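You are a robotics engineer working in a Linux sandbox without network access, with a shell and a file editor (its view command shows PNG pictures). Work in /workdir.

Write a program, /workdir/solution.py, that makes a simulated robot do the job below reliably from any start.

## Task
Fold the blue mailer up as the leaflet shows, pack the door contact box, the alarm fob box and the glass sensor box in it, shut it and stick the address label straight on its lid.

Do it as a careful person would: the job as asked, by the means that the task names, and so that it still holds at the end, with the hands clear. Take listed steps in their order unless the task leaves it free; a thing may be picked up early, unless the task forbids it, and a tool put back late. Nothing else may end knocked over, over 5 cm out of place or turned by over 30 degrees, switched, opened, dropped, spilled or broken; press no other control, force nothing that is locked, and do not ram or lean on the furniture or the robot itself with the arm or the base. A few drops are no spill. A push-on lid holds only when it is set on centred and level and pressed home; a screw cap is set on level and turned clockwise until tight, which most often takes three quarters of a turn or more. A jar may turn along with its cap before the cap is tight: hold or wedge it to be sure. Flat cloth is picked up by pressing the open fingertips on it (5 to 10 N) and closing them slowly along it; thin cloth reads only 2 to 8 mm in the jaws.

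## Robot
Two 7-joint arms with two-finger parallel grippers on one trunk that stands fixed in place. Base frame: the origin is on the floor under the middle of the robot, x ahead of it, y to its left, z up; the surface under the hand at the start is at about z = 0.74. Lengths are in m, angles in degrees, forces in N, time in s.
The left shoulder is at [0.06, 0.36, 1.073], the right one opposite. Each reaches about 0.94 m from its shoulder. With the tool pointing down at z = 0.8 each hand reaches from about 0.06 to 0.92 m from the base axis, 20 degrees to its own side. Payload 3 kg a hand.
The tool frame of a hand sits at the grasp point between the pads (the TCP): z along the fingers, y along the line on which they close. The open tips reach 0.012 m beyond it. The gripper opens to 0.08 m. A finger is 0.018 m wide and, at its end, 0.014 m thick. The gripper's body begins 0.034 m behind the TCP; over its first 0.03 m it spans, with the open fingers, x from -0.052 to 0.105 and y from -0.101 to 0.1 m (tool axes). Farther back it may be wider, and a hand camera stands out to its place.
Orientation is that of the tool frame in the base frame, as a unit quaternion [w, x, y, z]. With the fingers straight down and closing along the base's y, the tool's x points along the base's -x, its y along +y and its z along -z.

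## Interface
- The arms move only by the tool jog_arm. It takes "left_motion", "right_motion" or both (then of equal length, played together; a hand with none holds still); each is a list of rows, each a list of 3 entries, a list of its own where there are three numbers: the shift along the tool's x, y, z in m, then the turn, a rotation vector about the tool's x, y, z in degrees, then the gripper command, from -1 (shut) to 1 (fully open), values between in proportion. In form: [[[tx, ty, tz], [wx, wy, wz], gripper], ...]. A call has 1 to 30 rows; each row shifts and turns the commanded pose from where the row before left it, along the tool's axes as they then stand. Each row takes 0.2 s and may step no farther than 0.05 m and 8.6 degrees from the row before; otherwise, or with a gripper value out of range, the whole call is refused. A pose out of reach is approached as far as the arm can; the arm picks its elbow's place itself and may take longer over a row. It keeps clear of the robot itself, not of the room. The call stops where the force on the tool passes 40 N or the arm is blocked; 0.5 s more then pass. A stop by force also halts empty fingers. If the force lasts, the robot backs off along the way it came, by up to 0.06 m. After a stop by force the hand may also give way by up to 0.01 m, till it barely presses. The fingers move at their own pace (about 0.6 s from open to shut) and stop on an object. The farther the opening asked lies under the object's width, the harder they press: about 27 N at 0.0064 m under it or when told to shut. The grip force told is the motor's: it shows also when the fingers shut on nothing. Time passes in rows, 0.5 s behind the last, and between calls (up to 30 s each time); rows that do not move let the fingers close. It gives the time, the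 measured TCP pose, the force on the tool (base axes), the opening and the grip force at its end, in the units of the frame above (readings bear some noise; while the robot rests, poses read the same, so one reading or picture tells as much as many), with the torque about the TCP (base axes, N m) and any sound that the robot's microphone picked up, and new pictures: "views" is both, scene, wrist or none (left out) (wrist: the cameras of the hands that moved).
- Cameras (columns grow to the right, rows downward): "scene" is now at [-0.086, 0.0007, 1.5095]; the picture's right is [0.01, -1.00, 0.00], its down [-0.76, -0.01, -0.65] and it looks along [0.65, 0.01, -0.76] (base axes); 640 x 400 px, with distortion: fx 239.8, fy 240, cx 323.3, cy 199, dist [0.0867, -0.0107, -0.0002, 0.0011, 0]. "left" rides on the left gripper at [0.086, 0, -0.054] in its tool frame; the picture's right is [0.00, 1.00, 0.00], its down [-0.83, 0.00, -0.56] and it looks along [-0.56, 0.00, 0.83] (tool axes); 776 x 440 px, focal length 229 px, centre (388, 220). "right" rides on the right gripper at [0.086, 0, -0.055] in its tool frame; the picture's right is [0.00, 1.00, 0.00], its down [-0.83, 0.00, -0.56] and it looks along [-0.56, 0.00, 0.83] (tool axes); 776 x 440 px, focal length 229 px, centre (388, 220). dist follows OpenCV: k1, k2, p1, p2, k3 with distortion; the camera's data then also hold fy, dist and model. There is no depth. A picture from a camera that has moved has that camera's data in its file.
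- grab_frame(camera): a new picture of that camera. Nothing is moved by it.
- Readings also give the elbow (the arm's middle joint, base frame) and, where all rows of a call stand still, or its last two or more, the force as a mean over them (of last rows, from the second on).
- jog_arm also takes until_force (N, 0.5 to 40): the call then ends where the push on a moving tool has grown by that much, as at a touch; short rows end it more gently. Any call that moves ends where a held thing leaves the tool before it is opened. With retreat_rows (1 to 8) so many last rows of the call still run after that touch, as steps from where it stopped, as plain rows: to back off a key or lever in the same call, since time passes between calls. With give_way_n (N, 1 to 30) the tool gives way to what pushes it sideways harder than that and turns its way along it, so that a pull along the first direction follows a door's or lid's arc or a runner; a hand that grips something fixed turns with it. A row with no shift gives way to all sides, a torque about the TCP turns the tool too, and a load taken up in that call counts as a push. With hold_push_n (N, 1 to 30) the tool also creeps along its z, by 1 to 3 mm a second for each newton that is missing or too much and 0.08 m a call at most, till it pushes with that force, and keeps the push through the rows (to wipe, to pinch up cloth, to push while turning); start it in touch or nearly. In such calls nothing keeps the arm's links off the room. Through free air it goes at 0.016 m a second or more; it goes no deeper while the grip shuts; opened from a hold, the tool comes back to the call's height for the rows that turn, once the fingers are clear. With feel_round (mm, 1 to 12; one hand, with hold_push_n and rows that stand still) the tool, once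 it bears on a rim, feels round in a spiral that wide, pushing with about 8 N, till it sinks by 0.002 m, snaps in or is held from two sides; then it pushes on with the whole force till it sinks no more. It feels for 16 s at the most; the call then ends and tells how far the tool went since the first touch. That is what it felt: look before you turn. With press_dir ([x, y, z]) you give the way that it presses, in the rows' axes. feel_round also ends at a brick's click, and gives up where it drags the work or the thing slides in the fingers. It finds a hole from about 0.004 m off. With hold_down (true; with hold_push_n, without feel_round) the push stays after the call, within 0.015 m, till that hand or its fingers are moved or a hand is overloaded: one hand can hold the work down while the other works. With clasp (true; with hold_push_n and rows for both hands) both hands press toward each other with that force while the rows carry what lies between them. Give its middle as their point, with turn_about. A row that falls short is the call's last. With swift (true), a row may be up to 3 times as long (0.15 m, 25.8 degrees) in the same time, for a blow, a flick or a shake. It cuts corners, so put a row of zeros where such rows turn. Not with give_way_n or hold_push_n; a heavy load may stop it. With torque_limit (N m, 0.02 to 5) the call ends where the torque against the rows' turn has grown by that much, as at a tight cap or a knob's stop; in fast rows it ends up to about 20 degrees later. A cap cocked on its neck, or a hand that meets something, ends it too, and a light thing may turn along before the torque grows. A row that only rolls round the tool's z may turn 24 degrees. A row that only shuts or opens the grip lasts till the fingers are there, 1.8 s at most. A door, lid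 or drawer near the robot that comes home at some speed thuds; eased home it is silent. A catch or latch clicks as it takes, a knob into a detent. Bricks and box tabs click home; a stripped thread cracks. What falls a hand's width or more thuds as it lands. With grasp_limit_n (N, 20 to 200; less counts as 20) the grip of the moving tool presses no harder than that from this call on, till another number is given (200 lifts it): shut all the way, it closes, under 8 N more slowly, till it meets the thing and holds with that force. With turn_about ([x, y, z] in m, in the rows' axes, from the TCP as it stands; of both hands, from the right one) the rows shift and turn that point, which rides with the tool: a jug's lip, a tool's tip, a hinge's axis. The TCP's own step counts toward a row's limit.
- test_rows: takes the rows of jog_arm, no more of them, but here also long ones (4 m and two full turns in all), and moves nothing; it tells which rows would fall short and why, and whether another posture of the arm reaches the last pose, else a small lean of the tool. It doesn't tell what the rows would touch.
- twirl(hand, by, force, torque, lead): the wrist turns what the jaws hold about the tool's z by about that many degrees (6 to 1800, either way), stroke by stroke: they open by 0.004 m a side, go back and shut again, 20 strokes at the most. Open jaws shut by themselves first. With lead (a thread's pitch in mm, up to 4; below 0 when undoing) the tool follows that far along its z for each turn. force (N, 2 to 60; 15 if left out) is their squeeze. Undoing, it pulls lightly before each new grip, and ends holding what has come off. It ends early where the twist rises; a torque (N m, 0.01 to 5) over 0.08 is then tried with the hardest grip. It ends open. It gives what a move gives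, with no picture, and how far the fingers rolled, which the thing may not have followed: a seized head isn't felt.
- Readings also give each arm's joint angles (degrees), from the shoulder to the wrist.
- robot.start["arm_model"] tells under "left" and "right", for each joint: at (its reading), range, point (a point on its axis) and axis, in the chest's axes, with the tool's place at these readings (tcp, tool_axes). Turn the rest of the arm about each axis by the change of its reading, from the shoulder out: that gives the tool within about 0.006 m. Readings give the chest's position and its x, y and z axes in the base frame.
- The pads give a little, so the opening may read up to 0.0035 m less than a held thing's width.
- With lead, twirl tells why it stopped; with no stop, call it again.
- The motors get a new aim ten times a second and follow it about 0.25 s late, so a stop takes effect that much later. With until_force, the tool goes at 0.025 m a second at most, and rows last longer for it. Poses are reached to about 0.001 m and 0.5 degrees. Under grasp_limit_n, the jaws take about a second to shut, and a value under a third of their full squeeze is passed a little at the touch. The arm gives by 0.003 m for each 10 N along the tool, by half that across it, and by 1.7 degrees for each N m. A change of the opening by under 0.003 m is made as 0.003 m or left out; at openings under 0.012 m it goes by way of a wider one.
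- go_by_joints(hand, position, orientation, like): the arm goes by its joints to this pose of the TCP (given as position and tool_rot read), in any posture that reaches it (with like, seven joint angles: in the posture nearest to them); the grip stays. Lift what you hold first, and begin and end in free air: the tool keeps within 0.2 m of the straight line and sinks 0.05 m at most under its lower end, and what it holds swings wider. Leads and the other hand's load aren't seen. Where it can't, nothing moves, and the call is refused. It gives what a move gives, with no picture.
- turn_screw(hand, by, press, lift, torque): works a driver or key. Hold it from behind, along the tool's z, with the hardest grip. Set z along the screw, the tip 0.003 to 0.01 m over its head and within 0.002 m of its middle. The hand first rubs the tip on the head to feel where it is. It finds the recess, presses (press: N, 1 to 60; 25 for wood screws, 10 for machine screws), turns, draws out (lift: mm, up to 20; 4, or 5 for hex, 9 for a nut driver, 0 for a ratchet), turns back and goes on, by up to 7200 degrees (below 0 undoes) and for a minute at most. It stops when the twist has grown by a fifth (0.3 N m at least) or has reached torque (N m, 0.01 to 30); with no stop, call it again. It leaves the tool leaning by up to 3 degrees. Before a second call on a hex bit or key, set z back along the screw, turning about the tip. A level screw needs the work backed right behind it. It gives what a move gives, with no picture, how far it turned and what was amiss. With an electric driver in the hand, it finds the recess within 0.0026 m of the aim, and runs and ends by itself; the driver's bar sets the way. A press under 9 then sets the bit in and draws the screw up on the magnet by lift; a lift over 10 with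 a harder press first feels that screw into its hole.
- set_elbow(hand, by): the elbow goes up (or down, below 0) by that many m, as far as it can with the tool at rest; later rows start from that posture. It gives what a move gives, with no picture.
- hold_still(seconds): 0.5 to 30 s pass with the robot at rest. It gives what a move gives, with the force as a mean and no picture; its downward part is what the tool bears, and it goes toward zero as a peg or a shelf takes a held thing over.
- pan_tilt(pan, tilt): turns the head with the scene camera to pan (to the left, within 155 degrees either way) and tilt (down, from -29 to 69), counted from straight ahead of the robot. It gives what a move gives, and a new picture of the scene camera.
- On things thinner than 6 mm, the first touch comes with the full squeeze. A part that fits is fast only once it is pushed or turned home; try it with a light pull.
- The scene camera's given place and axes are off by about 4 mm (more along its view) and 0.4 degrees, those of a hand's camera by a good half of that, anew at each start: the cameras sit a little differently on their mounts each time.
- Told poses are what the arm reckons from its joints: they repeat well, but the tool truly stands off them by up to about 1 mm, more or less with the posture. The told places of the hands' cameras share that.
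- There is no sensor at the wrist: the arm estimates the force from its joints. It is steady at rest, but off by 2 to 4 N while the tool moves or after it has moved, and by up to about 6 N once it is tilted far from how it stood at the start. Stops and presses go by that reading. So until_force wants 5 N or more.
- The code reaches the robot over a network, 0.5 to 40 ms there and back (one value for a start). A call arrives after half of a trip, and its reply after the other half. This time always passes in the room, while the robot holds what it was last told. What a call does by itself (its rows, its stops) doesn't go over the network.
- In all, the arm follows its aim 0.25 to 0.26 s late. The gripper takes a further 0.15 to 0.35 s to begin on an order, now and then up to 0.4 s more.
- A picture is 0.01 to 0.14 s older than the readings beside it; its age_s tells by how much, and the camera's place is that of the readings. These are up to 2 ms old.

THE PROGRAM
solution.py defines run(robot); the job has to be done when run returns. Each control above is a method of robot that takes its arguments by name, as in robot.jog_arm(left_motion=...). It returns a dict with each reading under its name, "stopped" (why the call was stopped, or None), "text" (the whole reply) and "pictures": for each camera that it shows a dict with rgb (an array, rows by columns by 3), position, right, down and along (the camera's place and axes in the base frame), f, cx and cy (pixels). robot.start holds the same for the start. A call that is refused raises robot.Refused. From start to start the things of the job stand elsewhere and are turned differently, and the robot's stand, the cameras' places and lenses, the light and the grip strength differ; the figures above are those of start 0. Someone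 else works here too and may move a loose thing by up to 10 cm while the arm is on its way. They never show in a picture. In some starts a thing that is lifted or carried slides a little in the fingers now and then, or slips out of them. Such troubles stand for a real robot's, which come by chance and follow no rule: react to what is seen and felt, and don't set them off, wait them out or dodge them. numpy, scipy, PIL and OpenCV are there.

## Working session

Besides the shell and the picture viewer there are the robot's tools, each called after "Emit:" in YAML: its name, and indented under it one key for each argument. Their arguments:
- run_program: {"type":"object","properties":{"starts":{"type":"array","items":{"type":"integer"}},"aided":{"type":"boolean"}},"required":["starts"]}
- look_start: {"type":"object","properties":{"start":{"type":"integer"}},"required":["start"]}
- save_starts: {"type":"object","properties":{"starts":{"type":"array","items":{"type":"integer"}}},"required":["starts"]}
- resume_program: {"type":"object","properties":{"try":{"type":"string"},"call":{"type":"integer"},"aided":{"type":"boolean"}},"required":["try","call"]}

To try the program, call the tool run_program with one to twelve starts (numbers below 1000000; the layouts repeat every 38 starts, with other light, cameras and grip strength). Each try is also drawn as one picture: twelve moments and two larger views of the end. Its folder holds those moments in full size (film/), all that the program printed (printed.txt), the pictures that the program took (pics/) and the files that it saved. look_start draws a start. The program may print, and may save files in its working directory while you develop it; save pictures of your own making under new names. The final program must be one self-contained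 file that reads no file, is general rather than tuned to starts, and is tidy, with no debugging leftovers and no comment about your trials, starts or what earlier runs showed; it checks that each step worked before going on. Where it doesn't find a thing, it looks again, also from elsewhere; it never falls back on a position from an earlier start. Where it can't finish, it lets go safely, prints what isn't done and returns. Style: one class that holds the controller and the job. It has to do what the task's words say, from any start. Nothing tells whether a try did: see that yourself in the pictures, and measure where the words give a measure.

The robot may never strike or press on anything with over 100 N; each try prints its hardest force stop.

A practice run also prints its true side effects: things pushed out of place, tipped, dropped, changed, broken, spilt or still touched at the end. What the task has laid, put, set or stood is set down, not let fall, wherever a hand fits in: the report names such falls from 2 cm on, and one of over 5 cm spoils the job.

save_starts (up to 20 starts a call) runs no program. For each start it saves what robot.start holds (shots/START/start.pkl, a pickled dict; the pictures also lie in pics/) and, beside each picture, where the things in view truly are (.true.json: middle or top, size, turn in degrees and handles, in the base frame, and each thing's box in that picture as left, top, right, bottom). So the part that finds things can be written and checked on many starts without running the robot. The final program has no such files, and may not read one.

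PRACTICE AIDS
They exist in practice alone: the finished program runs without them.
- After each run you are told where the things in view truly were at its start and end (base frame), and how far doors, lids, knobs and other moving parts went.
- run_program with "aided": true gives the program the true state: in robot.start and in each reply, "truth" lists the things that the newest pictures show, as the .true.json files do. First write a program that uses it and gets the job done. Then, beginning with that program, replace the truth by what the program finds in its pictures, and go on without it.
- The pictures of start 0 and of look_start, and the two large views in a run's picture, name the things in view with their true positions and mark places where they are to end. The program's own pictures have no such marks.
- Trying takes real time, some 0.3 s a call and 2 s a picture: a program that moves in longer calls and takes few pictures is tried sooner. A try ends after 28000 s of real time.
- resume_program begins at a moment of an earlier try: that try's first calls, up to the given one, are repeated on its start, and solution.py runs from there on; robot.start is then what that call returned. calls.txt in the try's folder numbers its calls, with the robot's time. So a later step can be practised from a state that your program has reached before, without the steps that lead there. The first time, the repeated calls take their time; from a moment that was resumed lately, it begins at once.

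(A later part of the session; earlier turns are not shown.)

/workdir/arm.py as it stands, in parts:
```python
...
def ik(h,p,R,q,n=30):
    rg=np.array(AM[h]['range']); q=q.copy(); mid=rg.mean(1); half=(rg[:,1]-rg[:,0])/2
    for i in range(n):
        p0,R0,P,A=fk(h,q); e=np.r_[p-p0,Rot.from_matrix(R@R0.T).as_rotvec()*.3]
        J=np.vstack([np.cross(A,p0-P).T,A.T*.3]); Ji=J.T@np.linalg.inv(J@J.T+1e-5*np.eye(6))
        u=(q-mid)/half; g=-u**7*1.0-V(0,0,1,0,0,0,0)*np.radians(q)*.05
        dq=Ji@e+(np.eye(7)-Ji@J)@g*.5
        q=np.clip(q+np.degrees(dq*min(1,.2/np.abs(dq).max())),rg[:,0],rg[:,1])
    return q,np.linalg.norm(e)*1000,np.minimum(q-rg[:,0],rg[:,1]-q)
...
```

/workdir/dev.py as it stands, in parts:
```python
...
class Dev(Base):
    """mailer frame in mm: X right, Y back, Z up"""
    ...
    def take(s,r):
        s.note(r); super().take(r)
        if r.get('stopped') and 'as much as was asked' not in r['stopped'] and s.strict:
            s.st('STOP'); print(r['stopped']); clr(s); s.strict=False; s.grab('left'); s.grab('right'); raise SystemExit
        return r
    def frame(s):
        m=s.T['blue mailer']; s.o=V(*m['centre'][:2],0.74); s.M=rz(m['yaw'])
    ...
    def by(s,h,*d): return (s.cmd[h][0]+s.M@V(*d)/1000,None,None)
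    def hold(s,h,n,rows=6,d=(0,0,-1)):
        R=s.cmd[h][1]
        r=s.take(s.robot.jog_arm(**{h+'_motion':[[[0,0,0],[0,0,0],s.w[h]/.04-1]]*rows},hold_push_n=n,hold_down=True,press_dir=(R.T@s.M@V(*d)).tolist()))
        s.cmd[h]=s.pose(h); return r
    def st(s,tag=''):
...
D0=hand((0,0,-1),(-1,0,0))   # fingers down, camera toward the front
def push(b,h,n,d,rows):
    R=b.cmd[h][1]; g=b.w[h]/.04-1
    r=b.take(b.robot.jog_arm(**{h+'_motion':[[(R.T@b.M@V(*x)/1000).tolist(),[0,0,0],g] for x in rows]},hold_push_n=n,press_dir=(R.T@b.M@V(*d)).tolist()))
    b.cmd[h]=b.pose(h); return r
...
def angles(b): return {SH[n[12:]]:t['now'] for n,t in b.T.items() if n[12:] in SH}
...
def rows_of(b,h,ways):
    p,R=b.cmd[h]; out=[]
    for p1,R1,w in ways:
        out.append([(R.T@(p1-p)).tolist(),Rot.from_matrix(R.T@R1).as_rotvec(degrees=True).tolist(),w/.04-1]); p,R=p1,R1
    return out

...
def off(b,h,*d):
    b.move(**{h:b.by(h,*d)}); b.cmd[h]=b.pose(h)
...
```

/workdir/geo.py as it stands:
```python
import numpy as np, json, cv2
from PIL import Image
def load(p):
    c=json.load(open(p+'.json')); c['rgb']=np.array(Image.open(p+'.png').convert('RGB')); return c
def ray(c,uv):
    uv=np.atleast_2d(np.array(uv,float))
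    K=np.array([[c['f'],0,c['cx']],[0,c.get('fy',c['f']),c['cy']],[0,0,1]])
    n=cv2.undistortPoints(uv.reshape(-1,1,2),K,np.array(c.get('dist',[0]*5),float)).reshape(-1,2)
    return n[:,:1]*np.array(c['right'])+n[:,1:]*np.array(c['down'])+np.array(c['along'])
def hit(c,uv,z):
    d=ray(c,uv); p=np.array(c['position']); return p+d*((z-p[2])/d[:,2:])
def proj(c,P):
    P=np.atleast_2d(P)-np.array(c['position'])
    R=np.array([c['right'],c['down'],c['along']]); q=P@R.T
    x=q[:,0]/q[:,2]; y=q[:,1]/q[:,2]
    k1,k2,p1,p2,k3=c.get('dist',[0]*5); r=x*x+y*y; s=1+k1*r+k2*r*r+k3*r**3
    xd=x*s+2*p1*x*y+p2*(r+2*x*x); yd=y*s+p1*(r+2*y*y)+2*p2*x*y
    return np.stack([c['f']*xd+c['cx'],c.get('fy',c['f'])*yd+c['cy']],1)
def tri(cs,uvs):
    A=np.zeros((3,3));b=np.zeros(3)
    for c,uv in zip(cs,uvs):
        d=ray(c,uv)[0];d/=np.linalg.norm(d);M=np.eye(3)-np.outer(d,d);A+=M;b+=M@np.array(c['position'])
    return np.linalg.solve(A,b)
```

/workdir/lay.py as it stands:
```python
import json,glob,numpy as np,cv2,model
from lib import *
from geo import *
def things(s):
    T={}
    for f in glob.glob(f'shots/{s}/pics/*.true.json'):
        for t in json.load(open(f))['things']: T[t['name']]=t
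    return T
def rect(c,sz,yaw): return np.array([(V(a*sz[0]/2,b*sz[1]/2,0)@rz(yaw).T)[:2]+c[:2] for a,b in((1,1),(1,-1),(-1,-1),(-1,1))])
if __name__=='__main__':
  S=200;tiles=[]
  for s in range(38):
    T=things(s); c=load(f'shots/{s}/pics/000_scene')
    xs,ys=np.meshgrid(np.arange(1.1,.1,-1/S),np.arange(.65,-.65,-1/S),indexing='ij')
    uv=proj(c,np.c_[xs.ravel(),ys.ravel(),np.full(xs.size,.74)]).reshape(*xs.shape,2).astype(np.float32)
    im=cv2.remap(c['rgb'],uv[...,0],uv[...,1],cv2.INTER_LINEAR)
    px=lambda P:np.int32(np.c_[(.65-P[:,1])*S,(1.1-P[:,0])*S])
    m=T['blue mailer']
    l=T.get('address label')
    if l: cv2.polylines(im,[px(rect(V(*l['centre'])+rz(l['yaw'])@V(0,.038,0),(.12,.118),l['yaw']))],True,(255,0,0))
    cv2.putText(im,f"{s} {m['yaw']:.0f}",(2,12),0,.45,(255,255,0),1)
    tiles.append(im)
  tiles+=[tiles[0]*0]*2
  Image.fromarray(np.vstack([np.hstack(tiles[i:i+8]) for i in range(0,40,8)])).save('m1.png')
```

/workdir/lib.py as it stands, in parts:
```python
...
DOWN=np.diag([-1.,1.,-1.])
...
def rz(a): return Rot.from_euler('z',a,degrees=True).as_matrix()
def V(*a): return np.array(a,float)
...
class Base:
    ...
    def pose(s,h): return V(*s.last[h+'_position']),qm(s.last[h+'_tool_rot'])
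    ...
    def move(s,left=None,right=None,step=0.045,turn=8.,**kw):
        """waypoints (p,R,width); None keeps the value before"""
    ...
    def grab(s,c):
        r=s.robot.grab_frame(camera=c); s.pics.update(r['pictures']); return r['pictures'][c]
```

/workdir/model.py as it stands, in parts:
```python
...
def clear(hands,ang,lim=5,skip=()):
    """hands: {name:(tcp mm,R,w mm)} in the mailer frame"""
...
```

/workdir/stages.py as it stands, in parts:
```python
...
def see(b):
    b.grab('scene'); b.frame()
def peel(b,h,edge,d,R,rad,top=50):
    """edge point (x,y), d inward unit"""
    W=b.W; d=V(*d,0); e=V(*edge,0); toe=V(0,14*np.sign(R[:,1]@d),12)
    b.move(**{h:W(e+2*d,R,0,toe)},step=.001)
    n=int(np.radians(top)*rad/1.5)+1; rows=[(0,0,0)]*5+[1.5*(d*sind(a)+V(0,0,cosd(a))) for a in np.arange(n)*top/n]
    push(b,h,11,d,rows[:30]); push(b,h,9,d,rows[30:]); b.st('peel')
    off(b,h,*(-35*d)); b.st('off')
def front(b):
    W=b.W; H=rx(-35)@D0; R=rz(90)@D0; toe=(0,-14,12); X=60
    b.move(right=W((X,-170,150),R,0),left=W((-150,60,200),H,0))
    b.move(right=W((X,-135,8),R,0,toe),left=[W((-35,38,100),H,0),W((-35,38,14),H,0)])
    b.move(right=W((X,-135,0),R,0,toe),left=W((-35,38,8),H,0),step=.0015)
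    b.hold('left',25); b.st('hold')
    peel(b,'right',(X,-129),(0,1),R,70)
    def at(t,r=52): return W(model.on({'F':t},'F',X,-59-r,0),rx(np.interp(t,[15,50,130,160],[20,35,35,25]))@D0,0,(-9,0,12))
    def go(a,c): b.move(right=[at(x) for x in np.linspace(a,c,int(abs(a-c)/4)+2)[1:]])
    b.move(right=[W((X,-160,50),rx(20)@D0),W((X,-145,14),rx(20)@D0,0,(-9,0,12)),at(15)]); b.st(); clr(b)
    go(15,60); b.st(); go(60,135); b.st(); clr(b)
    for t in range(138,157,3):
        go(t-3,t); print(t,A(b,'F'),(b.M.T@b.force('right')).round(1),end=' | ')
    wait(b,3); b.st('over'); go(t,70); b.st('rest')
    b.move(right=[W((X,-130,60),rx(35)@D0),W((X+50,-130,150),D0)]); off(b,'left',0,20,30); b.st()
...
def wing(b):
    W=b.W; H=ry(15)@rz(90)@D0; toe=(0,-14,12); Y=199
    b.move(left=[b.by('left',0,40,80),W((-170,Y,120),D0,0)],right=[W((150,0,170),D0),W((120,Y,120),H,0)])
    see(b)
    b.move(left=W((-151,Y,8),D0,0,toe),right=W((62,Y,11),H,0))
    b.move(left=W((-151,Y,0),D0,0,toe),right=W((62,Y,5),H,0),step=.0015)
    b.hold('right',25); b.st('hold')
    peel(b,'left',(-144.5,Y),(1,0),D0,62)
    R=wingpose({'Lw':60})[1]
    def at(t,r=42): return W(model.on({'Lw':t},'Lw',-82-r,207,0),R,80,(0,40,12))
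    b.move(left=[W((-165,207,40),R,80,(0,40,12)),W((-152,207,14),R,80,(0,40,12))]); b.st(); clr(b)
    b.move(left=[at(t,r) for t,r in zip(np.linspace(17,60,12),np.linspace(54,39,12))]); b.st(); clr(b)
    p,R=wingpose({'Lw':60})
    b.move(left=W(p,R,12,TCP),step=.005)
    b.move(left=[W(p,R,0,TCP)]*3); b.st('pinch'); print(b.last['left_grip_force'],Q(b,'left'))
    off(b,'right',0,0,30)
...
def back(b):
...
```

Emit:
resume_program:
  try: "024_start29"
  call: 22
  aided: true

```text
start 29: the program ran to its end; ended at 58 s after 1 calls; force stops 0; side effects: none; picture: runs/025_start29/film.png
truly, at the start (base frame, m): blue mailer middle [0.574, 0.039, 0.741], turned -93.0 degrees; door contact box middle [0.563, 0.531, 0.753], turned -172.0 degrees; blue mailer inside top [0.578, 0.039, 0.743], turned -93.0 degrees; alarm fob box middle [0.577, 0.454, 0.752], turned -169.0 degrees; glass sensor box middle [0.592, 0.378, 0.753], turned -166.0 degrees; address label middle [0.615, -0.351, 0.815], turned -119.0 degrees; blue mailer right back ear middle [0.661, -0.082, 0.741], turned to 0.0 degrees (shut 90.0, open 0.0); blue mailer right lid wing middle [0.756, -0.079, 0.741], turned to 0.0 degrees (shut 90.0, open 0.0); blue mailer right wall top middle [0.565, -0.128, 0.741], turned to 0.0 degrees (shut 90.0, open 0.0); blue mailer right outer wall middle [0.567, -0.089, 0.741], turned to -0.0 degrees (shut 90.0, open 0.0); blue mailer right inner wall middle [0.563, -0.166, 0.741], turned to 0.0 degrees (shut 90.0, open 0.0); blue mailer back wall middle [0.669, 0.034, 0.741], turned to -0.0 degrees (shut 90.0, open 0.0); blue mailer lid middle [0.762, 0.029, 0.741], turned to -0.0 degrees (shut 90.0, open 0.0); blue mailer tuck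 flap middle [0.851, 0.024, 0.741], turned to -0.0 degrees (shut 90.0, open 0.0); label feeder middle [0.649, -0.369, 0.777], turned -119.0 degrees; blue mailer right front ear middle [0.475, -0.072, 0.741], turned to -0.0 degrees (shut 90.0, open 0.0)
truly, at the end (base frame, m): blue mailer middle [0.577, 0.038, 0.742], turned -93.0 degrees; door contact box middle [0.563, 0.531, 0.753], turned -172.0 degrees; blue mailer inside top [0.581, 0.038, 0.743], turned -93.0 degrees; alarm fob box middle [0.577, 0.454, 0.752], turned -169.0 degrees; glass sensor box middle [0.592, 0.378, 0.753], turned -166.0 degrees; address label middle [0.615, -0.351, 0.815], turned -119.0 degrees; blue mailer back wall middle [0.672, 0.033, 0.741], turned to -0.0 degrees (shut 90.0, open 0.0); blue mailer left back ear middle [0.677, 0.149, 0.742], turned to 0.0 degrees (shut 90.0, open 0.0); blue mailer lid middle [0.764, 0.028, 0.741], turned to 0.0 degrees (shut 90.0, open 0.0); blue mailer left lid wing middle [0.77, 0.136, 0.742], turned to 0.0 degrees (shut 90.0, open 0.0); blue mailer left outer wall middle [0.584, 0.167, 0.742], turned to 0.0 degrees (shut 90.0, open 0.0); blue mailer right wall top middle [0.567, -0.129, 0.742], turned to -0.0 degrees (shut 90.0, open 0.0); blue mailer right outer wall middle [0.57, -0.09, 0.742], turned to 0.0 degrees (shut 90.0, open 0.0); blue mailer right back ear middle [0.663, -0.083, 0.742], turned to 0.0 degrees (shut 90.0, open 0.0); blue mailer right inner wall middle [0.565, -0.167, 0.742], turned to -0.0 degrees (shut 90.0, open 0.0); blue mailer left wall top middle [0.587, 0.206, 0.742], turned to -0.0 degrees (shut 90.0, open 0.0)
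truly, parts that move: blue mailer right back ear turns from 90 (shut) to 0 (open) degrees: 0 at the start, 0 to 0 on the way, 0 at the end; blue mailer right lid wing turns from 90 (shut) to 0 (open) degrees: 0 at the start, 0 to 0 on the way, 0 at the end; blue mailer right wall top turns from 90 (shut) to 0 (open) degrees: 0 at the start, 0 to 0 on the way, -0 at the end; blue mailer right outer wall turns from 90 (shut) to 0 (open) degrees: -0 at the start, -0 to -0 on the way, 0 at the end; blue mailer right inner wall turns from 90 (shut) to 0 (open) degrees: 0 at the start, 0 to 0 on the way, -0 at the end; blue mailer back wall turns from 90 (shut) to 0 (open) degrees: -0 at the start, -0 to -0 on the way, -0 at the end; blue mailer lid turns from 90 (shut) to 0 (open) degrees: -0 at the start, -0 to -0 on the way, 0 at the end; blue mailer tuck flap turns from 90 (shut) to 0 (open) degrees: -0 at the start, -0 to -0 on the way, -0 at the end
c0 [] M[0 0 2] -93/0 l[-35.8 55.5 26.7] f[-1 -3 -1] w0 r[ 109.4 -131.6 148.3] f[-1 1 2] w0 
[18 64  8 60  4 89 20] [ 72   6 -34 141   7  34  36]
SHORT c1 [] M[0 0 2] -93/0 l[-36.9 91.6 101.6] f[-1 -2 -1] w0 r[149.4 -4. 169.8] f[-3 -2 1] w0 
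left 168.0mm 35.1deg [ 19  77   8  26   4 111  21] clock: 58.2
left_position: [0.6773, 0.0697, 0.8514]
left_tool_rot: [-0.301, 0.024, 0.953, 0.007]
left_contact_force: [-2.2, 1.1, -0.9]
left_ft_torque: [-0.09, -0.38, 0.02]
left_width: 0.0
left_grip_force: 25.2
left_joint angles: [19.3, 76.6, 8.3, 25.5, 4.0, 111.0, 21.1]
left_elbow: [0.364, 0.2409, 1.0669]
left hand out of reach, approached as far as the arm can: row 7 (row 7: the arm is stretched; short by 0.004 m and 0.0 degrees)
right_position: [0.5652, -0.1109, 0.9218]
right_tool_rot: [0.0, 0.024, 1.0, -0.002]
right_contact_force: [-1.9, 3.2, 0.7]
right_ft_torque: [-0.28, -0.09, 0.14]
right
```

```bash
cd /workdir; python3 - <<'EOF'
s=open('dev.py').read()
s=s.replace("""        R=s.cmd[h][1]
        r=s.take(s.robot.jog_arm(**{h+'_motion':[[[0,0,0],[0,0,0],s.w[h]/.04-1]]*rows},hold_push_n=n,hold_down=True,press_dir=(R.T@s.M@V(*d)).tolist()))""",
"""        R=s.cmd[h][1]; d=R.T@s.M@V(*d)+V(0,0,1); d/=np.linalg.norm(d)
        r=s.take(s.robot.jog_arm(**{h+'_motion':[[[0,0,0],[0,0,0],s.w[h]/.04-1]]*rows},hold_push_n=n,hold_down=True,press_dir=d.tolist()))""")
open('dev.py','w').write(s)
s=open('stages.py').read()
s=s.replace("""    b.move(**{h:W(e+2*d,R,0,toe)},step=.001)
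""","""    b.move(**{h:W(e-6*d+V(0,0,-1.5),R,0,toe)},step=.001); b.st('down')
    b.move(**{h:W(e+4*d+V(0,0,-1.5),R,0,toe)},step=.001); b.st('edge')
""").replace("    push(b,h,11,d,rows[:30]); push(b,h,9,d,rows[30:]); b.st('peel')","    push(b,h,11,d,rows[:30]); b.st('peel'); push(b,h,9,d,rows[30:]); b.st('peel')")
s=s.replace("W((X,-135,0),R,0,toe)","W((X,-135,2),R,0,toe)").replace("W((-151,Y,0),D0,0,toe)","W((-151,Y,2),D0,0,toe)")
s=s.replace("b.move(left=[b.by('left',0,40,80),W((-170,Y,120),D0,0)]","b.move(left=[W((-60,50,100),D0),W((-170,Y,120),D0,0)]")
s+='''
def square(b,x,y,yaw=-90):
    W=b.W; h='left'
    b.move(left=[W((0,0,150),D0,80),W((0,0,10),D0,80)],right=(V(.45,-.3,1.0),DOWN,0.))
    b.move(left=W((0,0,3),D0,80),step=.0015)
    p0,R0=b.cmd[h]; p1=V(x,y,p0[2]); R1=rz(yaw)@D0; rv=Rot.from_matrix(R0.T@R1).as_rotvec(); n=20
    rows=rows_of(b,h,[(p0,R0,.08)]*5+[(p0+(p1-p0)*f,R0@Rot.from_rotvec(rv*f).as_matrix(),.08) for f in np.arange(1,n+1)/n])
    b.take(b.robot.jog_arm(left_motion=rows,hold_push_n=12)); b.cmd[h]=b.pose(h); b.st('drag')
    off(b,h,0,0,60); see(b); print(b.T['blue mailer'])
'''
open('stages.py','w').write(s)
EOF
cat > solution.py <<'EOF'
import sys; sys.path.insert(0,'/workdir')
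from stages import *
@main
def run(robot):
    b=Dev(robot); b.frame()
    square(b,.46,-.03)
    front(b); wing(b); back(b)
EOF
python3 -c "
from lay import *
for s in (0,20,34,37): T=things(s); print(s,[(T[n]['centre'],T[n]['yaw']) for n in ('blue mailer','yellow pick tray','address label')])"
```

```text
0 [([0.537, -0.074, 0.741], -111.0), ([0.549, 0.352, 0.746], -44.0), ([0.587, -0.365, 0.815], -119.0)]
20 [([0.535, 0.03, 0.741], -110.0), ([0.504, 0.434, 0.746], 17.0), ([0.562, -0.26, 0.815], -107.0)]
34 [([0.561, 0.046, 0.741], -103.0), ([0.539, 0.487, 0.746], 39.0), ([0.657, -0.291, 0.815], -123.0)]
37 [([0.575, -0.014, 0.741], -118.0), ([0.522, 0.46, 0.746], 27.0), ([0.544, -0.32, 0.815], -125.0)]
```

```bash
cd /workdir; sed -i 's/square(b,.46,-.03)/square(b,.49,.03)/' solution.py
```

```text
(no output)
```

Emit:
run_program:
  starts: [37]
  aided: true

```text
start 37: the program ran to its end; ended at 55 s after 20 calls; force stops 0; side effects: post box is still touched; post box front is still touched; picture: runs/026_start37/film.png
truly, at the start (base frame, m): blue mailer middle [0.575, -0.014, 0.741], turned -118.0 degrees; door contact box middle [0.558, 0.391, 0.753], turned 24.0 degrees; blue mailer inside top [0.578, -0.016, 0.743], turned -118.0 degrees; alarm fob box middle [0.522, 0.46, 0.752], turned 27.0 degrees; glass sensor box middle [0.487, 0.53, 0.753], turned 30.0 degrees; address label middle [0.544, -0.32, 0.815], turned -125.0 degrees; yellow pick tray middle [0.522, 0.46, 0.746], turned 27.0 degrees; blue mailer right outer wall middle [0.514, -0.128, 0.741], turned to -0.0 degrees (shut 90.0, open 0.0); blue mailer right wall top middle [0.496, -0.162, 0.741], turned to 0.0 degrees (shut 90.0, open 0.0); blue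 mailer right front ear middle [0.438, -0.073, 0.741], turned to -0.0 degrees (shut 90.0, open 0.0); blue mailer right inner wall middle [0.478, -0.196, 0.741], turned to 0.0 degrees (shut 90.0, open 0.0); blue mailer right back ear middle [0.602, -0.161, 0.741], turned to 0.0 degrees (shut 90.0, open 0.0); blue mailer front wall middle [0.492, 0.03, 0.741], turned to 0.0 degrees (shut 90.0, open 0.0); blue mailer back wall middle [0.658, -0.059, 0.741], turned to -0.0 degrees (shut 90.0, open 0.0); blue mailer right lid wing middle [0.689, -0.198, 0.741], turned to 0.0 degrees (shut 90.0, open 0.0); blue mailer left front ear middle [0.547, 0.132, 0.741], turned to -0.0 degrees (shut 90.0, open 0.0)
truly, at the end (base frame, m): blue mailer middle [0.523, 0.011, 0.76], turned -100.0 degrees; door contact box middle [0.558, 0.391, 0.753], turned 24.0 degrees; blue mailer inside top [0.528, 0.01, 0.761], turned -100.0 degrees; alarm fob box middle [0.522, 0.46, 0.752], turned 27.0 degrees; glass sensor box middle [0.487, 0.53, 0.753], turned 30.0 degrees; address label middle [0.544, -0.32, 0.815], turned -125.0 degrees; blue mailer front wall middle [0.46, 0.022, 0.813], turned to 57.1 degrees (shut 90.0, open 0.0); blue mailer back wall middle [0.614, -0.005, 0.742], turned to 18.6 degrees (shut 90.0, open 0.0); blue mailer right front ear middle [0.439, -0.092, 0.812], turned to -0.8 degrees (shut 90.0, open 0.0); blue mailer left back ear middle [0.632, 0.11, 0.742], turned to 0.2 degrees (shut 90.0, open 0.0); blue mailer left outer wall middle [0.546, 0.138, 0.762], turned to 2.2 degrees (shut 90.0, open 0.0); blue mailer right outer wall middle [0.501, -0.116, 0.762], turned to 2.2 degrees (shut 90.0, open 0.0); blue mailer right wall top middle [0.495, -0.154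, 0.763], turned to -0.0 degrees (shut 90.0, open 0.0); blue mailer left wall top middle [0.554, 0.176, 0.763], turned to -0.0 degrees (shut 90.0, open 0.0); blue mailer left front ear middle [0.481, 0.137, 0.812], turned to 0.3 degrees (shut 90.0, open 0.0); blue mailer lid middle [0.705, -0.021, 0.742], turned to 0.1 degrees (shut 90.0, open 0.0)
truly, parts that move: blue mailer right outer wall turns from 90 (shut) to 0 (open) degrees: -0 at the start, -0 to 2.4 on the way, 2.2 at the end; blue mailer right wall top turns from 90 (shut) to 0 (open) degrees: 0 at the start, 0 to 0 on the way, -0 at the end; blue mailer right front ear turns from 90 (shut) to 0 (open) degrees: -0 at the start, -0.8 to -0 on the way, -0.8 at the end; blue mailer right inner wall turns from 90 (shut) to 0 (open) degrees: 0 at the start, 0 to 0 on the way, 0 at the end; blue mailer right back ear turns from 90 (shut) to 0 (open) degrees: 0 at the start, 0 to 0 on the way, 0 at the end; blue mailer front wall turns from 90 (shut) to 0 (open) degrees: 0 at the start, 0 to 57.1 on the way, 57.1 at the end; blue mailer back wall turns from 90 (shut) to 0 (open) degrees: -0 at the start, -0 to 21.5 on the way, 18.6 at the end; blue mailer right lid wing turns from 90 (shut) to 0 (open) degrees: 0 at the start, 0 to 0 on the way, 0 at the end
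drag c3 [] M[ 4 -76 1] -106/0 l[ 0.4 -92.7 3. ] f[-2 3 11] w80 r[311.2 24. 247.6] f[-2 1 1] w0 
{'name': 'blue mailer', 'centre': [0.506, 0.018, 0.742], 'size': [0.186, 0.118, 0.003], 'yaw': -106.0, 'tilt': 0, 'foot_top_z': [0.74, 0.743]}
hold c8 [] M[0 0 1] -106/0 l[-35.8 38.5 7.5] f[-4 -4 27] w0 r[ 60. -149.3 1.8] f[-1 0 0] w0 
down c9 [] M[0 0 1] -106/0 l[-35.7 38.5 7.5] f[-4 -4 26] w0 r[ 60.1 -149.6 0.6] f[ 1 -2 6] w0 
edge c10 [] M[0 0 1] -106/0 l[-35.7 38.5 7.5] f[-4 -3 26] w0 r[ 59.2 -143. 0.4] f[ 2 -10 8] w0 
peel c11 [F26] M[1 3 2] -105/0 l[-35.8 40.8 7.5] f[-2 3 25] w0 r[ 61.8 -131.3 32.4] f[ 5 -9 -2] w0 
peel c12 [F44] M[1 3 1] -105/0 l[-35.8 40.9 7.5] f[-3 3 25] w0 r[ 60.6 -118.1 51.6] f[ 1 -6 -1] w0 
off c13 [F17] M[1 3 1] -105/0 l[-35.8 40.9 7.5] f[-2 3 25] w0 r[ 59.5 -150.9 52.2] f[ 1 0 -3] w0 
c14 [F25] M[1 3 1] -105/0 l[-35.9 41.2 7.4] f[-2 4 24] w0 r[ 60.1 -121.1 11.5] f[ 1 -10 0] w0 
     ~ l.tip+/tab 2, l.tip+/0 -1, l.tip-/tab 2, l.tip-/0 -1, r.tip+/F -1, r.fin+/F -2, r.tip-/F -0, r.fin-/F -1
c15 [F53 B1] M[1 3 3] -105/1 l[-35.8 41.3 7.7] f[-3 3 26] w0 r[ 59.7 -94.8 41. ] f[ 0 -4 -4] w0 
c16 [F51 B22 Ro2 Lo2] M[ 3 16 23] -101/22 l[-36.8 48.2 12. ] f[-3 17 19] w0 r[ 60.1 -40.9 36.9] f[ 9 -27 6] w0 
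     ~ 
138 52.6 [ 10.9 -29.6   6.8] | 141 55.1 [ 11.4 -29.1   5.8] | SHORT c19 [F57 B19 Ro2 Lo2] M[ 2 18 20] -100/19 l[-38.5 50.6 11.5] f[-5 24 16] w0 r[ 60.4 -38.3 31.6] f[ 12 -33 7] w0 
right 13.1mm 3.4deg [100  43 -46 141  17  -2  61] clock: 54.5
left_position: [0.5715, 0.0393, 0.7616]
left_tool_rot: [-0.279, 0.127, 0.951, 0.039]
left_contact_force: [24.1, -2.0, 16.3]
left_still pressing with: 25
left_ft_torque: [-0.29, -0.43, -0.02]
left_width: 0.0
left_grip_force: 30.3
left_joint angles: [20.8, 55.0, 11.7, 80.0, -1.7, 77.6, 16.0]
left_elbow: [0.3392, 0.2361, 1.1882]
right_position: [0.4466, -0.0282, 0.7819]
right_tool_rot: [0.263, 0.107, 0.958, -0.026]
right_contact_force: [-34.8, -2.8, 7.3]
right_ft_torque: [0.42, -0.46, 1.64]
right_width: 0.0
right_grip_force: 29.1
right_joint angles: [99.7, 43.1, -45.5, 141.3, 17.1, -2
```

```bash
cd /workdir; sed -i 's/g=-u\*\*7\*1.0-V(0,0,1,0,0,0,0)\*np.radians(q)\*.05/g=-u**9*1.0-V(0,0,.05,0,.5,0,0)*np.radians(q)/' arm.py
cat > sol.py <<'EOF'
"""Folds a roll-end mailer, packs three boxes into it, shuts it and labels it.

Lengths are in mm, angles in degrees. Moves are written in the mailer's frame: the origin on the
table under the middle of its base, X to the right, Y toward the lid, Z up. Most steps can be
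mirrored: the "near" hand is the one on the +X side, the "far" hand the other one.
"""
import cv2
import numpy as np
from scipy.spatial.transform import Rotation

HANDS = ("left", "right")
TABLE = 740.0
TCP, TIP = (0, 0, 0), (0, 0, 12)


def vec(*values):
    return np.array(values, float)


def turn(axis, angle):
    return Rotation.from_rotvec(vec(*axis) * angle, degrees=True).as_matrix()


def rx(angle):
    return turn((1, 0, 0), angle)


def ry(angle):
    return turn((0, 1, 0), angle)


def rz(angle):
    return turn((0, 0, 1), angle)


def cos(angle):
    return np.cos(np.radians(angle))


def sin(angle):
    return np.sin(np.radians(angle))


def sweep(start, end, step):
    """The values after start up to end, at most step apart."""
    return np.linspace(start, end, int(np.ceil(abs(end - start) / step)) + 1)[1:]


# Fingers down. ACROSS closes along X with the camera in front, ALONG closes along Y with the camera at +X.
ACROSS = np.array([[0.0, -1, 0], [-1, 0, 0], [0, 0, -1]])
ALONG = rz(90) @ ACROSS


def mirrored(outline):
    return [(-x, y) for x, y in outline[::-1]]


def blank_panels():
    """name: (parent, point on the crease, axis of the crease, outline), all on the flat blank."""
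    def whole(half):
        return half + mirrored(half)

    panels = {
        "base": (None, None, None, whole([(93.2, -59), (93.2, 59)])),
        "front": ("base", (0, -59), (-1, 0), whole([(4, -119), (9, -123), (11, -129), (90, -129), (90, -59)])),
        "back": ("base", (0, 59), (1, 0), whole([(90, 59), (90, 130)])),
        "lid": ("back", (0, 130), (1, 0), whole([(82.5, 130), (82.5, 244.6)])),
        "flap": ("lid", (0, 244.6), (1, 0), whole([(77.5, 244.6), (77.5, 292), (75, 301), (68, 308), (58, 310.5)])),
    }
    ear = [(90, 62), (141, 62.5), (145, 66), (145, 112), (120, 126), (90, 128)]
    wing = [(82, 134), (95, 136), (108, 142), (120, 151), (132, 164), (144.5, 182), (144.5, 217), (82, 239)]
    for side, sign in (("+", 1), ("-", -1)):
        for name, parent, x, outline in (
                ("outer", "base", 93.2, [(93.2, -60), (164.3, -60), (164.3, 60), (93.2, 60)]),
                ("top", "outer" + side, 164.3, [(164.3, -56), (171.1, -56), (171.1, 56), (164.3, 56)]),
                ("inner", "top" + side, 171.1, [(171.1, -56), (241, -53), (241, 53), (171.1, 56)]),
                ("front ear", "front", 89.9, [(x, -y) for x, y in ear[::-1]]),
                ("back ear", "back", 89.9, ear),
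                ("wing", "lid", 82, wing)):
            panels[name + side] = (parent, (sign * x, 0), (0, -sign), outline if sign > 0 else mirrored(outline))
    return panels


PANELS = blank_panels()


def folded(angles, name):
    """Rotation and shift that carry a point of a panel from the flat blank to the folded mailer."""
    parent, point, axis, _ = PANELS[name]
    if parent is None:
        return np.eye(3), np.zeros(3)
    rot, shift = folded(angles, parent)
    hinge, pivot = turn((*axis, 0), angles.get(name, 0)), vec(*point, 1.5)
    return rot @ hinge, rot @ (pivot - hinge @ pivot) + shift


def on_panel(angles, name, x, y, z=0):
    """Where a point of the flat blank goes; z = 0 is the outside of the card, z = 3 its inside."""
    rot, shift = folded(angles, name)
    return rot @ vec(x, y, z) + shift


class Trouble(Exception):
    """A step did not work."""


class Packer:
    def __init__(self, robot):
        self.robot = robot
        self.now = dict(robot.start)
        self.aim = {hand: self.pose(hand) for hand in HANDS}
        self.gap = {hand: self.now[hand + "_width"] * 1000 for hand in HANDS}
        self.origin, self.yaw = vec(500, 0, TABLE), -90.0
        self.side = 1

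    # ------------------------------------------------------------------ controller

    def call(self, control, **arguments):
        reply = getattr(self.robot, control)(**arguments)
        self.now.update(reply)
        return reply

    def pose(self, hand):
        w, x, y, z = self.now[hand + "_tool_rot"]
        return vec(*self.now[hand + "_position"]) * 1000, Rotation.from_quat([x, y, z, w]).as_matrix()

    @property
    def near(self):
        return "right" if self.side > 0 else "left"

    @property
    def far(self):
        return "left" if self.side > 0 else "right"

    @property
    def axes(self):
        return rz(self.yaw) * (self.side, 1, 1)

    def at(self, point, rot, gap=None, part=TIP):
        """The waypoint that puts a part of the hand (tool frame) on a point (mailer frame)."""
        rot = self.axes @ rot
        return self.origin + self.axes @ vec(*point) - rot @ vec(*part), rot * (1, self.side, 1), gap

    def by(self, hand, *shift, gap=None):
        return self.aim[hand][0] + self.axes @ vec(*shift), self.aim[hand][1], gap

    def where(self, hand, part=TIP):
        position, rot = self.pose(hand)
        return self.axes.T @ (position + rot @ (vec(*part) * (1, self.side, 1)) - self.origin)

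    def force(self, hand):
        return self.axes.T @ vec(*self.now[hand + "_contact_force"])

    def path(self, ways, step):
        """Row-sized steps through the waypoints of one or both hands, slowing down before each waypoint."""
        last = {hand: (*self.aim[hand], self.gap[hand]) for hand in ways}
        steps = {hand: [] for hand in ways}
        for index in range(max(map(len, ways.values()))):
            legs, fast, slow = {}, 1.0, 1.0
            for hand, way in ways.items():
                (p0, r0, g0), (p1, r1, g1) = last[hand], way[min(index, len(way) - 1)]
                twist = Rotation.from_matrix(r0.T @ r1).as_rotvec(degrees=True)
                last[hand] = (p1, r1, g0 if g1 is None else g1)
                legs[hand] = (p0, r0, g0, twist)
                length, angle = np.linalg.norm(p1 - p0), np.linalg.norm(twist)
                fast, slow = max(fast, length / step, angle / 8), max(slow, length / 5, angle / 4)
            rest = [0.0]
            while rest[-1] < 1 - 1e-6:
                rest.append(rest[-1] + min(1 / fast, max(1 / slow, 0.7 * rest[-1])))
            for hand, (p0, r0, g0, twist) in legs.items():
                p1, _, g1 = last[hand]
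                for share in 1 - vec(*rest[-2::-1]) / rest[-1]:
                    steps[hand].append((p0 + (p1 - p0) * share, r0 @ turn(twist, share), g0 + (g1 - g0) * share))
        return steps

    def rows(self, hand, steps):
        """The rows of jog_arm for these steps; the hand's aim becomes the last of them."""
        rows = []
        for position, rot, gap in steps:
            p0, r0 = self.aim[hand]
            rows.append([(r0.T @ (position - p0) / 1000).tolist(),
                         Rotation.from_matrix(r0.T @ rot).as_rotvec(degrees=True).tolist(),
                         float(np.clip(gap / 40 - 1, -1, 1))])
            self.aim[hand], self.gap[hand] = (position, rot), gap
        return rows

    def move(self, near=None, far=None, step=40.0, **options):
        """Moves through waypoints (position, rotation, gap). True if until_force ended the move."""
        ways = {hand: way if isinstance(way, list) else [way]
                for hand, way in ((self.near, near), (self.far, far)) if way is not None}
        steps = self.path(ways, step)
        for first in range(0, len(next(iter(steps.values()))), 30):
            motions = {hand + "_motion": self.rows(hand, steps[hand][first:first + 30]) for hand in ways}
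            reply = self.call("jog_arm", **motions, **options)
            short = any(np.linalg.norm(self.pose(hand)[0] - self.aim[hand][0]) > 14 for hand in ways)
            if reply["stopped"] or short:
                self.aim.update({hand: self.pose(hand) for hand in ways})
                if "as much as was asked" in (reply["stopped"] or ""):
                    return True
                raise Trouble(reply["stopped"] or "a hand fell short of its aim")
        return False

    def go(self, hand, way, **options):
        return self.move(**{"near" if hand == self.near else "far": way}, **options)

    def push(self, hand, newton, direction, shifts, **options):
        """Keeps a push along a direction while the hand makes these shifts."""
        position, rot = self.aim[hand]
        steps = [(position + self.axes @ shift, rot, self.gap[hand]) for shift in np.cumsum(shifts, axis=0)]
        direction = rot.T @ self.axes @ vec(*direction)
        reply = self.call("jog_arm", **{hand + "_motion": self.rows(hand, steps)}, hold_push_n=newton,
                          press_dir=(direction / np.linalg.norm(direction)).tolist(), **options)
        self.aim[hand] = self.pose(hand)
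        if reply["stopped"]:
            raise Trouble(reply["stopped"])

    def pin(self, hand, newton):
        """Presses down and stays so. A leaning hand gives most along its fingers, so it creeps half that way."""
        fingers = self.axes.T @ self.aim[hand][1][:, 2]
        self.push(hand, newton, fingers + (0, 0, -1), np.zeros((6, 3)), hold_down=True)

    def leave(self, hand, *shift):
        """Backs off into free air, where the measured pose is the commanded one again."""
        self.go(hand, self.by(hand, *shift))
        self.aim[hand] = self.pose(hand)

    def grip(self, hand, gap):
        self.go(hand, [self.by(hand, 0, 0, 0, gap=gap)] * 3)

    def wait(self, seconds):
        self.call("hold_still", seconds=seconds)

    def note(self, text=""):
        pass

    # ------------------------------------------------------------------ folding

    def peel(self, edge, inward, rot, radius):
        """Lifts a flat panel by the friction of a finger's back on its edge."""
        hand, edge, inward = self.near, vec(*edge, -1.5), vec(*inward, 0)
        toe = (0, 14 * np.sign(rot[:, 1] @ inward), 12)
        self.move(self.at(edge - 6 * inward + (0, 0, 9), rot, 0, toe))
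        self.move([self.at(edge - 6 * inward, rot, 0, toe), self.at(edge + 4 * inward, rot, 0, toe)], step=1)
        self.note("edge")
        arc = [1.5 * (inward * sin(a) + (0, 0, cos(a))) for a in np.arange(0, 52, np.degrees(1.5 / radius))]
        self.push(hand, 11, inward, [vec(0, 0, 0)] * 5 + arc[:25])
        self.push(hand, 9, inward, arc[25:])
        self.note("peel")
        self.leave(hand, *(-35 * inward))

    def raise_front(self):
        lean_back, x = rx(-35) @ ACROSS, 55

        def behind(angle):
            reach = np.interp(angle, [50, 135], [56, 48])
            lean = np.interp(angle, [15, 50, 130, 160], [20, 32, 32, 25])
            return self.at(on_panel({"front": angle}, "front", x, -59 - reach), rx(lean) @ ACROSS, 0, (-9, 0, 12))

        self.move(self.at((x + 60, -150, 150), ALONG, 0), self.at((-130, 30, 170), lean_back, 0))
        self.move(self.at((x, -150, 40), ALONG), [self.at((-45, 18, 100), lean_back), self.at((-45, 18, 14), lean_back)])
        self.move(far=self.at((-45, 18, 8), lean_back), step=1.5)
        self.pin(self.far, 25)
        self.peel((x, -129), (0, 1), ALONG, 70)
        self.move([self.at((x, -160, 50), rx(20) @ ACROSS), self.at((x, -145, 14), rx(20) @ ACROSS, 0, (-9, 0, 12)),
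                   behind(14)])
        self.note()
        self.move([behind(a) for a in sweep(14, 60, 4)])
        self.note()
        self.move([behind(a) for a in sweep(60, 140, 4)])
        self.note()
        for a in (144, 148, 152, 156):
            self.move(behind(a), step=2)
            self.note(str(a))
        self.wait(3)
        self.note("over")
        self.move([behind(a) for a in sweep(156, 70, 6)] + [self.at((x + 40, -130, 110), ACROSS)])
        self.leave(self.far, 0, 20, 30)
        self.move(far=[self.at((-80, 40, 130), ACROSS), self.at((-200, 40, 170), ACROSS)])
        self.note("front")

    def carry(self, x, y, yaw):
        """Takes the mailer by its front wall and puts it down at another place."""
        wall = on_panel(self.angles, "front", 40, -59 - 54, 1.5)
        self.move([self.at(wall + (0, 0, 60), ALONG, 40, TCP), self.at(wall, ALONG, 40, TCP)])
        self.grip(self.near, 0)
        self.move(self.by(self.near, 0, 0, 2))
        self.origin, self.yaw = vec(x, y, TABLE), yaw
        self.move([self.at(wall + (0, 0, 2), ALONG, 0, TCP), self.at(wall, ALONG, 0, TCP)], step=12)
        self.grip(self.near, 40)
        self.move(self.by(self.near, 0, 0, 70))
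        self.note("carry")

    def wing_grip(self, angles, gap=0):
        """The near hand on its wing, the fingers slanting 20 degrees toward the back wall."""
        rot = folded(angles, "wing+")[0] @ rz(20) @ ry(90) @ ACROSS
        return self.at(on_panel(angles, "wing+", 132, 211, 1.5), rot, gap, TCP)

    def pin_side(self):
        """The far hand pins the end of its side wall, which lies flat."""
        rot = ry(12) @ rz(-90) @ ACROSS
        self.move(far=[self.at((-225, 0, 130), rot, 50), self.at((-225, 0, 10), rot)])
        self.move(far=self.at((-225, 0, 5), rot), step=1.5)
        self.pin(self.far, 20)

    def take_wing(self):
        holding, y = ry(-15) @ rz(-90) @ ACROSS, 199
        self.move(self.at((170, y, 120), ACROSS, 0), self.at((-120, y, 120), holding, 0))
        self.move(self.at((165, y, 40), ACROSS), self.at((-62, y, 11), holding))
        self.move(far=self.at((-62, y, 5), holding), step=1.5)
        self.pin(self.far, 25)
        self.peel((144.5, y), (-1, 0), ACROSS, 62)
        rot, pad = ry(-60) @ rz(20) @ ry(90) @ ACROSS, (0, -40, 12)
        under = [self.at(on_panel({"wing+": a}, "wing+", 82 + r, 207), rot, 80, pad)
                 for a, r in zip(np.linspace(17, 60, 12), np.linspace(54, 39, 12))]
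        self.move([self.at((165, 207, 40), rot, 80, pad), self.at((152, 207, 14), rot, 80, pad)] + under)
        self.note("under")
        self.move(self.wing_grip({"wing+": 60}, 12), step=5)
        self.grip(self.near, 0)
        self.note("pinch")
        self.leave(self.far, 0, 0, 30)
        self.move(far=self.by(self.far, -30, 0, 90))

    def raise_back(self):
        def forth(angle):
            return self.wing_grip({"back": angle, "lid": np.interp(angle, [90, 150], [0, -48]),
                                   "wing+": np.interp(angle, [0, 30, 90, 150], [60, 48, 5, -25])})

        def home(angle):
            return self.wing_grip({"back": angle, "lid": np.interp(angle, [88, 150], [-18, -48]),
                                   "wing+": np.interp(angle, [88, 110], [-8, -25])})

        self.pin_side()
        for a, b in ((0, 15), (15, 30), (30, 60), (60, 100), (100, 135), (135, 147), (147, 152), (152, 157)):
            self.move([forth(a) for a in sweep(a, b, 2.5)])
            self.note(str(b))
        self.wait(3)
        self.note("over")
        self.move([home(a) for a in sweep(157, 88, 3)])
        self.grip(self.near, 40)
        position, rot = self.aim[self.near]
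        self.move((position - 60 * rot[:, 2], rot, 40))
        self.note("back")
EOF
cat > aid.py <<'EOF'
import sys,pickle,os,traceback
from sol import *
import model
NAMES={'front wall':'front','back wall':'back','lid':'lid','tuck flap':'flap'}; SH={'front':'F','back':'B','lid':'L','flap':'T'}
for w,s,S in (('right','+','R'),('left','-','L')):
    for n,k,c in (('outer wall','outer','o'),('wall top','top','t'),('inner wall','inner','i'),('front ear','front ear','f'),('back ear','back ear','b'),('lid wing','wing','w')):
        NAMES[w+' '+n]=k+s; SH[k+s]=S+c
class Aid(Packer):
    quiet=False
    def __init__(s,robot):
        super().__init__(robot); s.T={}; s.n=0; s.angles={}; s.keep(robot.start); s.said=''
    def keep(s,r):
        s.seen=set()
        for t in r.get('truth') or []: s.T[t['name']]=t; s.seen.add(t['name'])
    def call(s,c,**k):
        r=super().call(c,**k); s.n+=1; s.keep(r)
        for l in r.get('text','').split('\n'):
            if 'sound' in l or 'heard' in l or 'reach' in l or 'short' in l: print('   >>',s.n,l[:150])
        return r
    def true_angles(s): return {NAMES[n[12:]]:t['now'] for n,t in s.T.items() if n[12:] in NAMES}
    def see(s,grab=True):
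        if grab: s.call('grab_frame',camera='scene')
        m=s.T['blue mailer']; s.origin=vec(m['centre'][0]*1000,m['centre'][1]*1000,TABLE); s.yaw=m['yaw']
        a=s.true_angles(); sw={'+':'-','-':'+'}
        s.angles={(k[:-1]+sw[k[-1]] if s.side<0 and k[-1] in sw else k):v for k,v in a.items()}
    def note(s,text='',clear=False):
        if s.quiet and not text: return
        a=s.true_angles(); m=s.T['blue mailer']
        o=f"{text} c{s.n} ["+' '.join('%s%.0f%s'%(SH[k],a[k],'' if 'blue mailer '+n in s.seen else '?') for n,k in NAMES.items() if abs(a.get(k,0))>=1.5)+']'
        o+=f" M{np.round(s.axes.T@(vec(*m['centre'])*1000-s.origin)).astype(int)}{m['yaw']-s.yaw:+.0f}/{m['tilt']}"+('' if 'blue mailer' in s.seen else '?')
        for h in (s.near,s.far):
            t=f" {h[0]}{np.round(s.where(h)).astype(int)} f{np.round(s.force(h)).astype(int)} w{s.now[h+'_width']*1000:.0f}"
            key=t.split(' f')[0]
            if h==s.near or key!=s.said: o+=t
            if h==s.far: s.said=key
        print(' '.join(o.split()).replace('[ ','['))
        if clear: s.clr()
    def clr(s,lim=4):
        m=s.T['blue mailer']; o=vec(m['centre'][0]*1000,m['centre'][1]*1000,TABLE); M=rz(m['yaw'])
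        print('   ~',model.clear({h[0]:(M.T@(s.pose(h)[0]-o),M.T@s.pose(h)[1],s.now[h+'_width']*1000) for h in HANDS},{SH[k]:v for k,v in s.true_angles().items()},lim),s.q())
    def q(s): return ' '.join(h[0]+str(np.round(s.now[h+'_joint angles']).astype(int).tolist()).replace(' ','') for h in HANDS)
    def save(s,tag):
        pickle.dump({k:v for k,v in s.__dict__.items() if k not in ('robot','now')},open(f'/workdir/state/{tag}.pkl','wb')); print(f'== saved {tag} at call {s.n}')
    def load(s,tag): s.__dict__.update(pickle.load(open(f'/workdir/state/{tag}.pkl','rb')))
def main(f):
    def run(robot):
        b=Aid(robot)
        try: f(b)
        except Trouble as e:
            print('TROUBLE',e,[l.lineno for l in traceback.extract_tb(e.__traceback__)]); b.note('at',True)
            for c in HANDS: b.call('grab_frame',camera=c)
    return run
EOF
mkdir -p state; cat > solution.py <<'EOF'
import sys; sys.path.insert(0,'/workdir')
from aid import *
@main
def run(b):
    b.see(False); b.side=-1 if b.yaw<-90 else 1
    b.raise_front(); b.see(); b.carry(490,30,-90); b.clr(); b.side=-1; b.see(); b.save('front')
    b.take_wing(); b.clr(); b.save('wing'); b.raise_back(); b.see(); b.note('end',True); b.save('back')
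EOF
```

```text
(no output)
```

Emit:
run_program:
  starts: [37]
  aided: true

```text
start 37: the program ran to its end; ended at 15 s after 8 calls; force stops 1, the hardest at 40 N; side effects: post box is still touched; picture: runs/027_start37/film.png
truly, at the start (base frame, m): blue mailer middle [0.575, -0.014, 0.741], turned -118.0 degrees; door contact box middle [0.558, 0.391, 0.753], turned 24.0 degrees; blue mailer inside top [0.578, -0.016, 0.743], turned -118.0 degrees; alarm fob box middle [0.522, 0.46, 0.752], turned 27.0 degrees; glass sensor box middle [0.487, 0.53, 0.753], turned 30.0 degrees; address label middle [0.544, -0.32, 0.815], turned -125.0 degrees; yellow pick tray middle [0.522, 0.46, 0.746], turned 27.0 degrees; blue mailer right outer wall middle [0.514, -0.128, 0.741], turned to -0.0 degrees (shut 90.0, open 0.0); blue mailer right wall top middle [0.496, -0.162, 0.741], turned to 0.0 degrees (shut 90.0, open 0.0); blue mailer right front ear middle [0.438, -0.073, 0.741], turned to -0.0 degrees (shut 90.0, open 0.0); blue mailer right inner wall middle [0.478, -0.196, 0.741], turned to 0.0 degrees (shut 90.0, open 0.0); blue mailer right back ear middle [0.602, -0.161, 0.741], turned to 0.0 degrees (shut 90.0, open 0.0); blue mailer front wall middle [0.492, 0.03, 0.741], turned to 0.0 degrees (shut 90.0, open 0.0); blue mailer back wall middle [0.658, -0.059, 0.741], turned to -0.0 degrees (shut 90.0, open 0.0); blue mailer right lid wing middle [0.689, -0.198, 0.741], turned to 0.0 degrees (shut 90.0, open 0.0); blue mailer left front ear middle [0.547, 0.132, 0.741], turned to -0.0 degrees (shut 90.0, open 0.0)
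truly, at the end (base frame, m): blue mailer middle [0.575, -0.014, 0.741], turned -118.0 degrees; door contact box middle [0.558, 0.391, 0.753], turned 24.0 degrees; blue mailer inside top [0.579, -0.016, 0.743], turned -118.0 degrees; alarm fob box middle [0.522, 0.46, 0.752], turned 27.0 degrees; glass sensor box middle [0.487, 0.53, 0.753], turned 30.0 degrees; address label middle [0.544, -0.32, 0.815], turned -125.0 degrees; blue mailer front wall middle [0.492, 0.03, 0.742], turned to 0.0 degrees (shut 90.0, open 0.0); blue mailer left front ear middle [0.548, 0.132, 0.742], turned to 0.0 degrees (shut 90.0, open 0.0); blue mailer back wall middle [0.659, -0.059, 0.741], turned to -0.0 degrees (shut 90.0, open 0.0); blue mailer right outer wall middle [0.514, -0.128, 0.742], turned to 0.0 degrees (shut 90.0, open 0.0); blue mailer right back ear middle [0.603, -0.161, 0.742], turned to 0.0 degrees (shut 90.0, open 0.0); blue mailer right wall top middle [0.496, -0.162, 0.742], turned to -0.0 degrees (shut 90.0, open 0.0); blue mailer right front ear middle [0.438, -0.073, 0.742], turned to 0.0 degrees (shut 90.0, open 0.0); blue mailer right inner wall middle [0.478, -0.196, 0.742], turned to -0.0 degrees (shut 90.0, open 0.0); blue mailer left outer wall middle [0.636, 0.1, 0.742], turned to 0.0 degrees (shut 90.0, open 0.0); blue mailer lid middle [0.741, -0.102, 0.741], turned to 0.0 degrees (shut 90.0, open 0.0)
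truly, parts that move: blue mailer right outer wall turns from 90 (shut) to 0 (open) degrees: -0 at the start, -0 to -0 on the way, 0 at the end; blue mailer right wall top turns from 90 (shut) to 0 (open) degrees: 0 at the start, 0 to 0 on the way, -0 at the end; blue mailer right front ear turns from 90 (shut) to 0 (open) degrees: -0 at the start, -0 to -0 on the way, 0 at the end; blue mailer right inner wall turns from 90 (shut) to 0 (open) degrees: 0 at the start, 0 to 0 on the way, -0 at the end; blue mailer right back ear turns from 90 (shut) to 0 (open) degrees: 0 at the start, 0 to 0 on the way, 0 at the end; blue mailer front wall turns from 90 (shut) to 0 (open) degrees: 0 at the start, 0 to 0 on the way, 0 at the end; blue mailer back wall turns from 90 (shut) to 0 (open) degrees: -0 at the start, -0 to -0 on the way, -0 at the end; blue mailer right lid wing turns from 90 (shut) to 0 (open) degrees: 0 at the start, 0 to 0 on the way, 0 at the end
TROUBLE stopped in row 9 (left hand): the force on the tool passed its limit at 40 N (the readings are from after the stop); the commanded pose is now the measured one [48, 6, 263, 243, 200]
at c6 [] M[0 0 1]+0/0 l[55 -149 0] f[1 -1 0] w0 r[-44 19 9] f[1 -1 2] w0
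   ~ l.tip+/tab 0, l.tip-/tab 0, r.tip+/tab 3, r.tip+/0 1, r.tip-/tab 3, r.tip-/0 1 l[24,28,6,138,-10,14,-79] r[32,49,-11,94,38,68,27]
```

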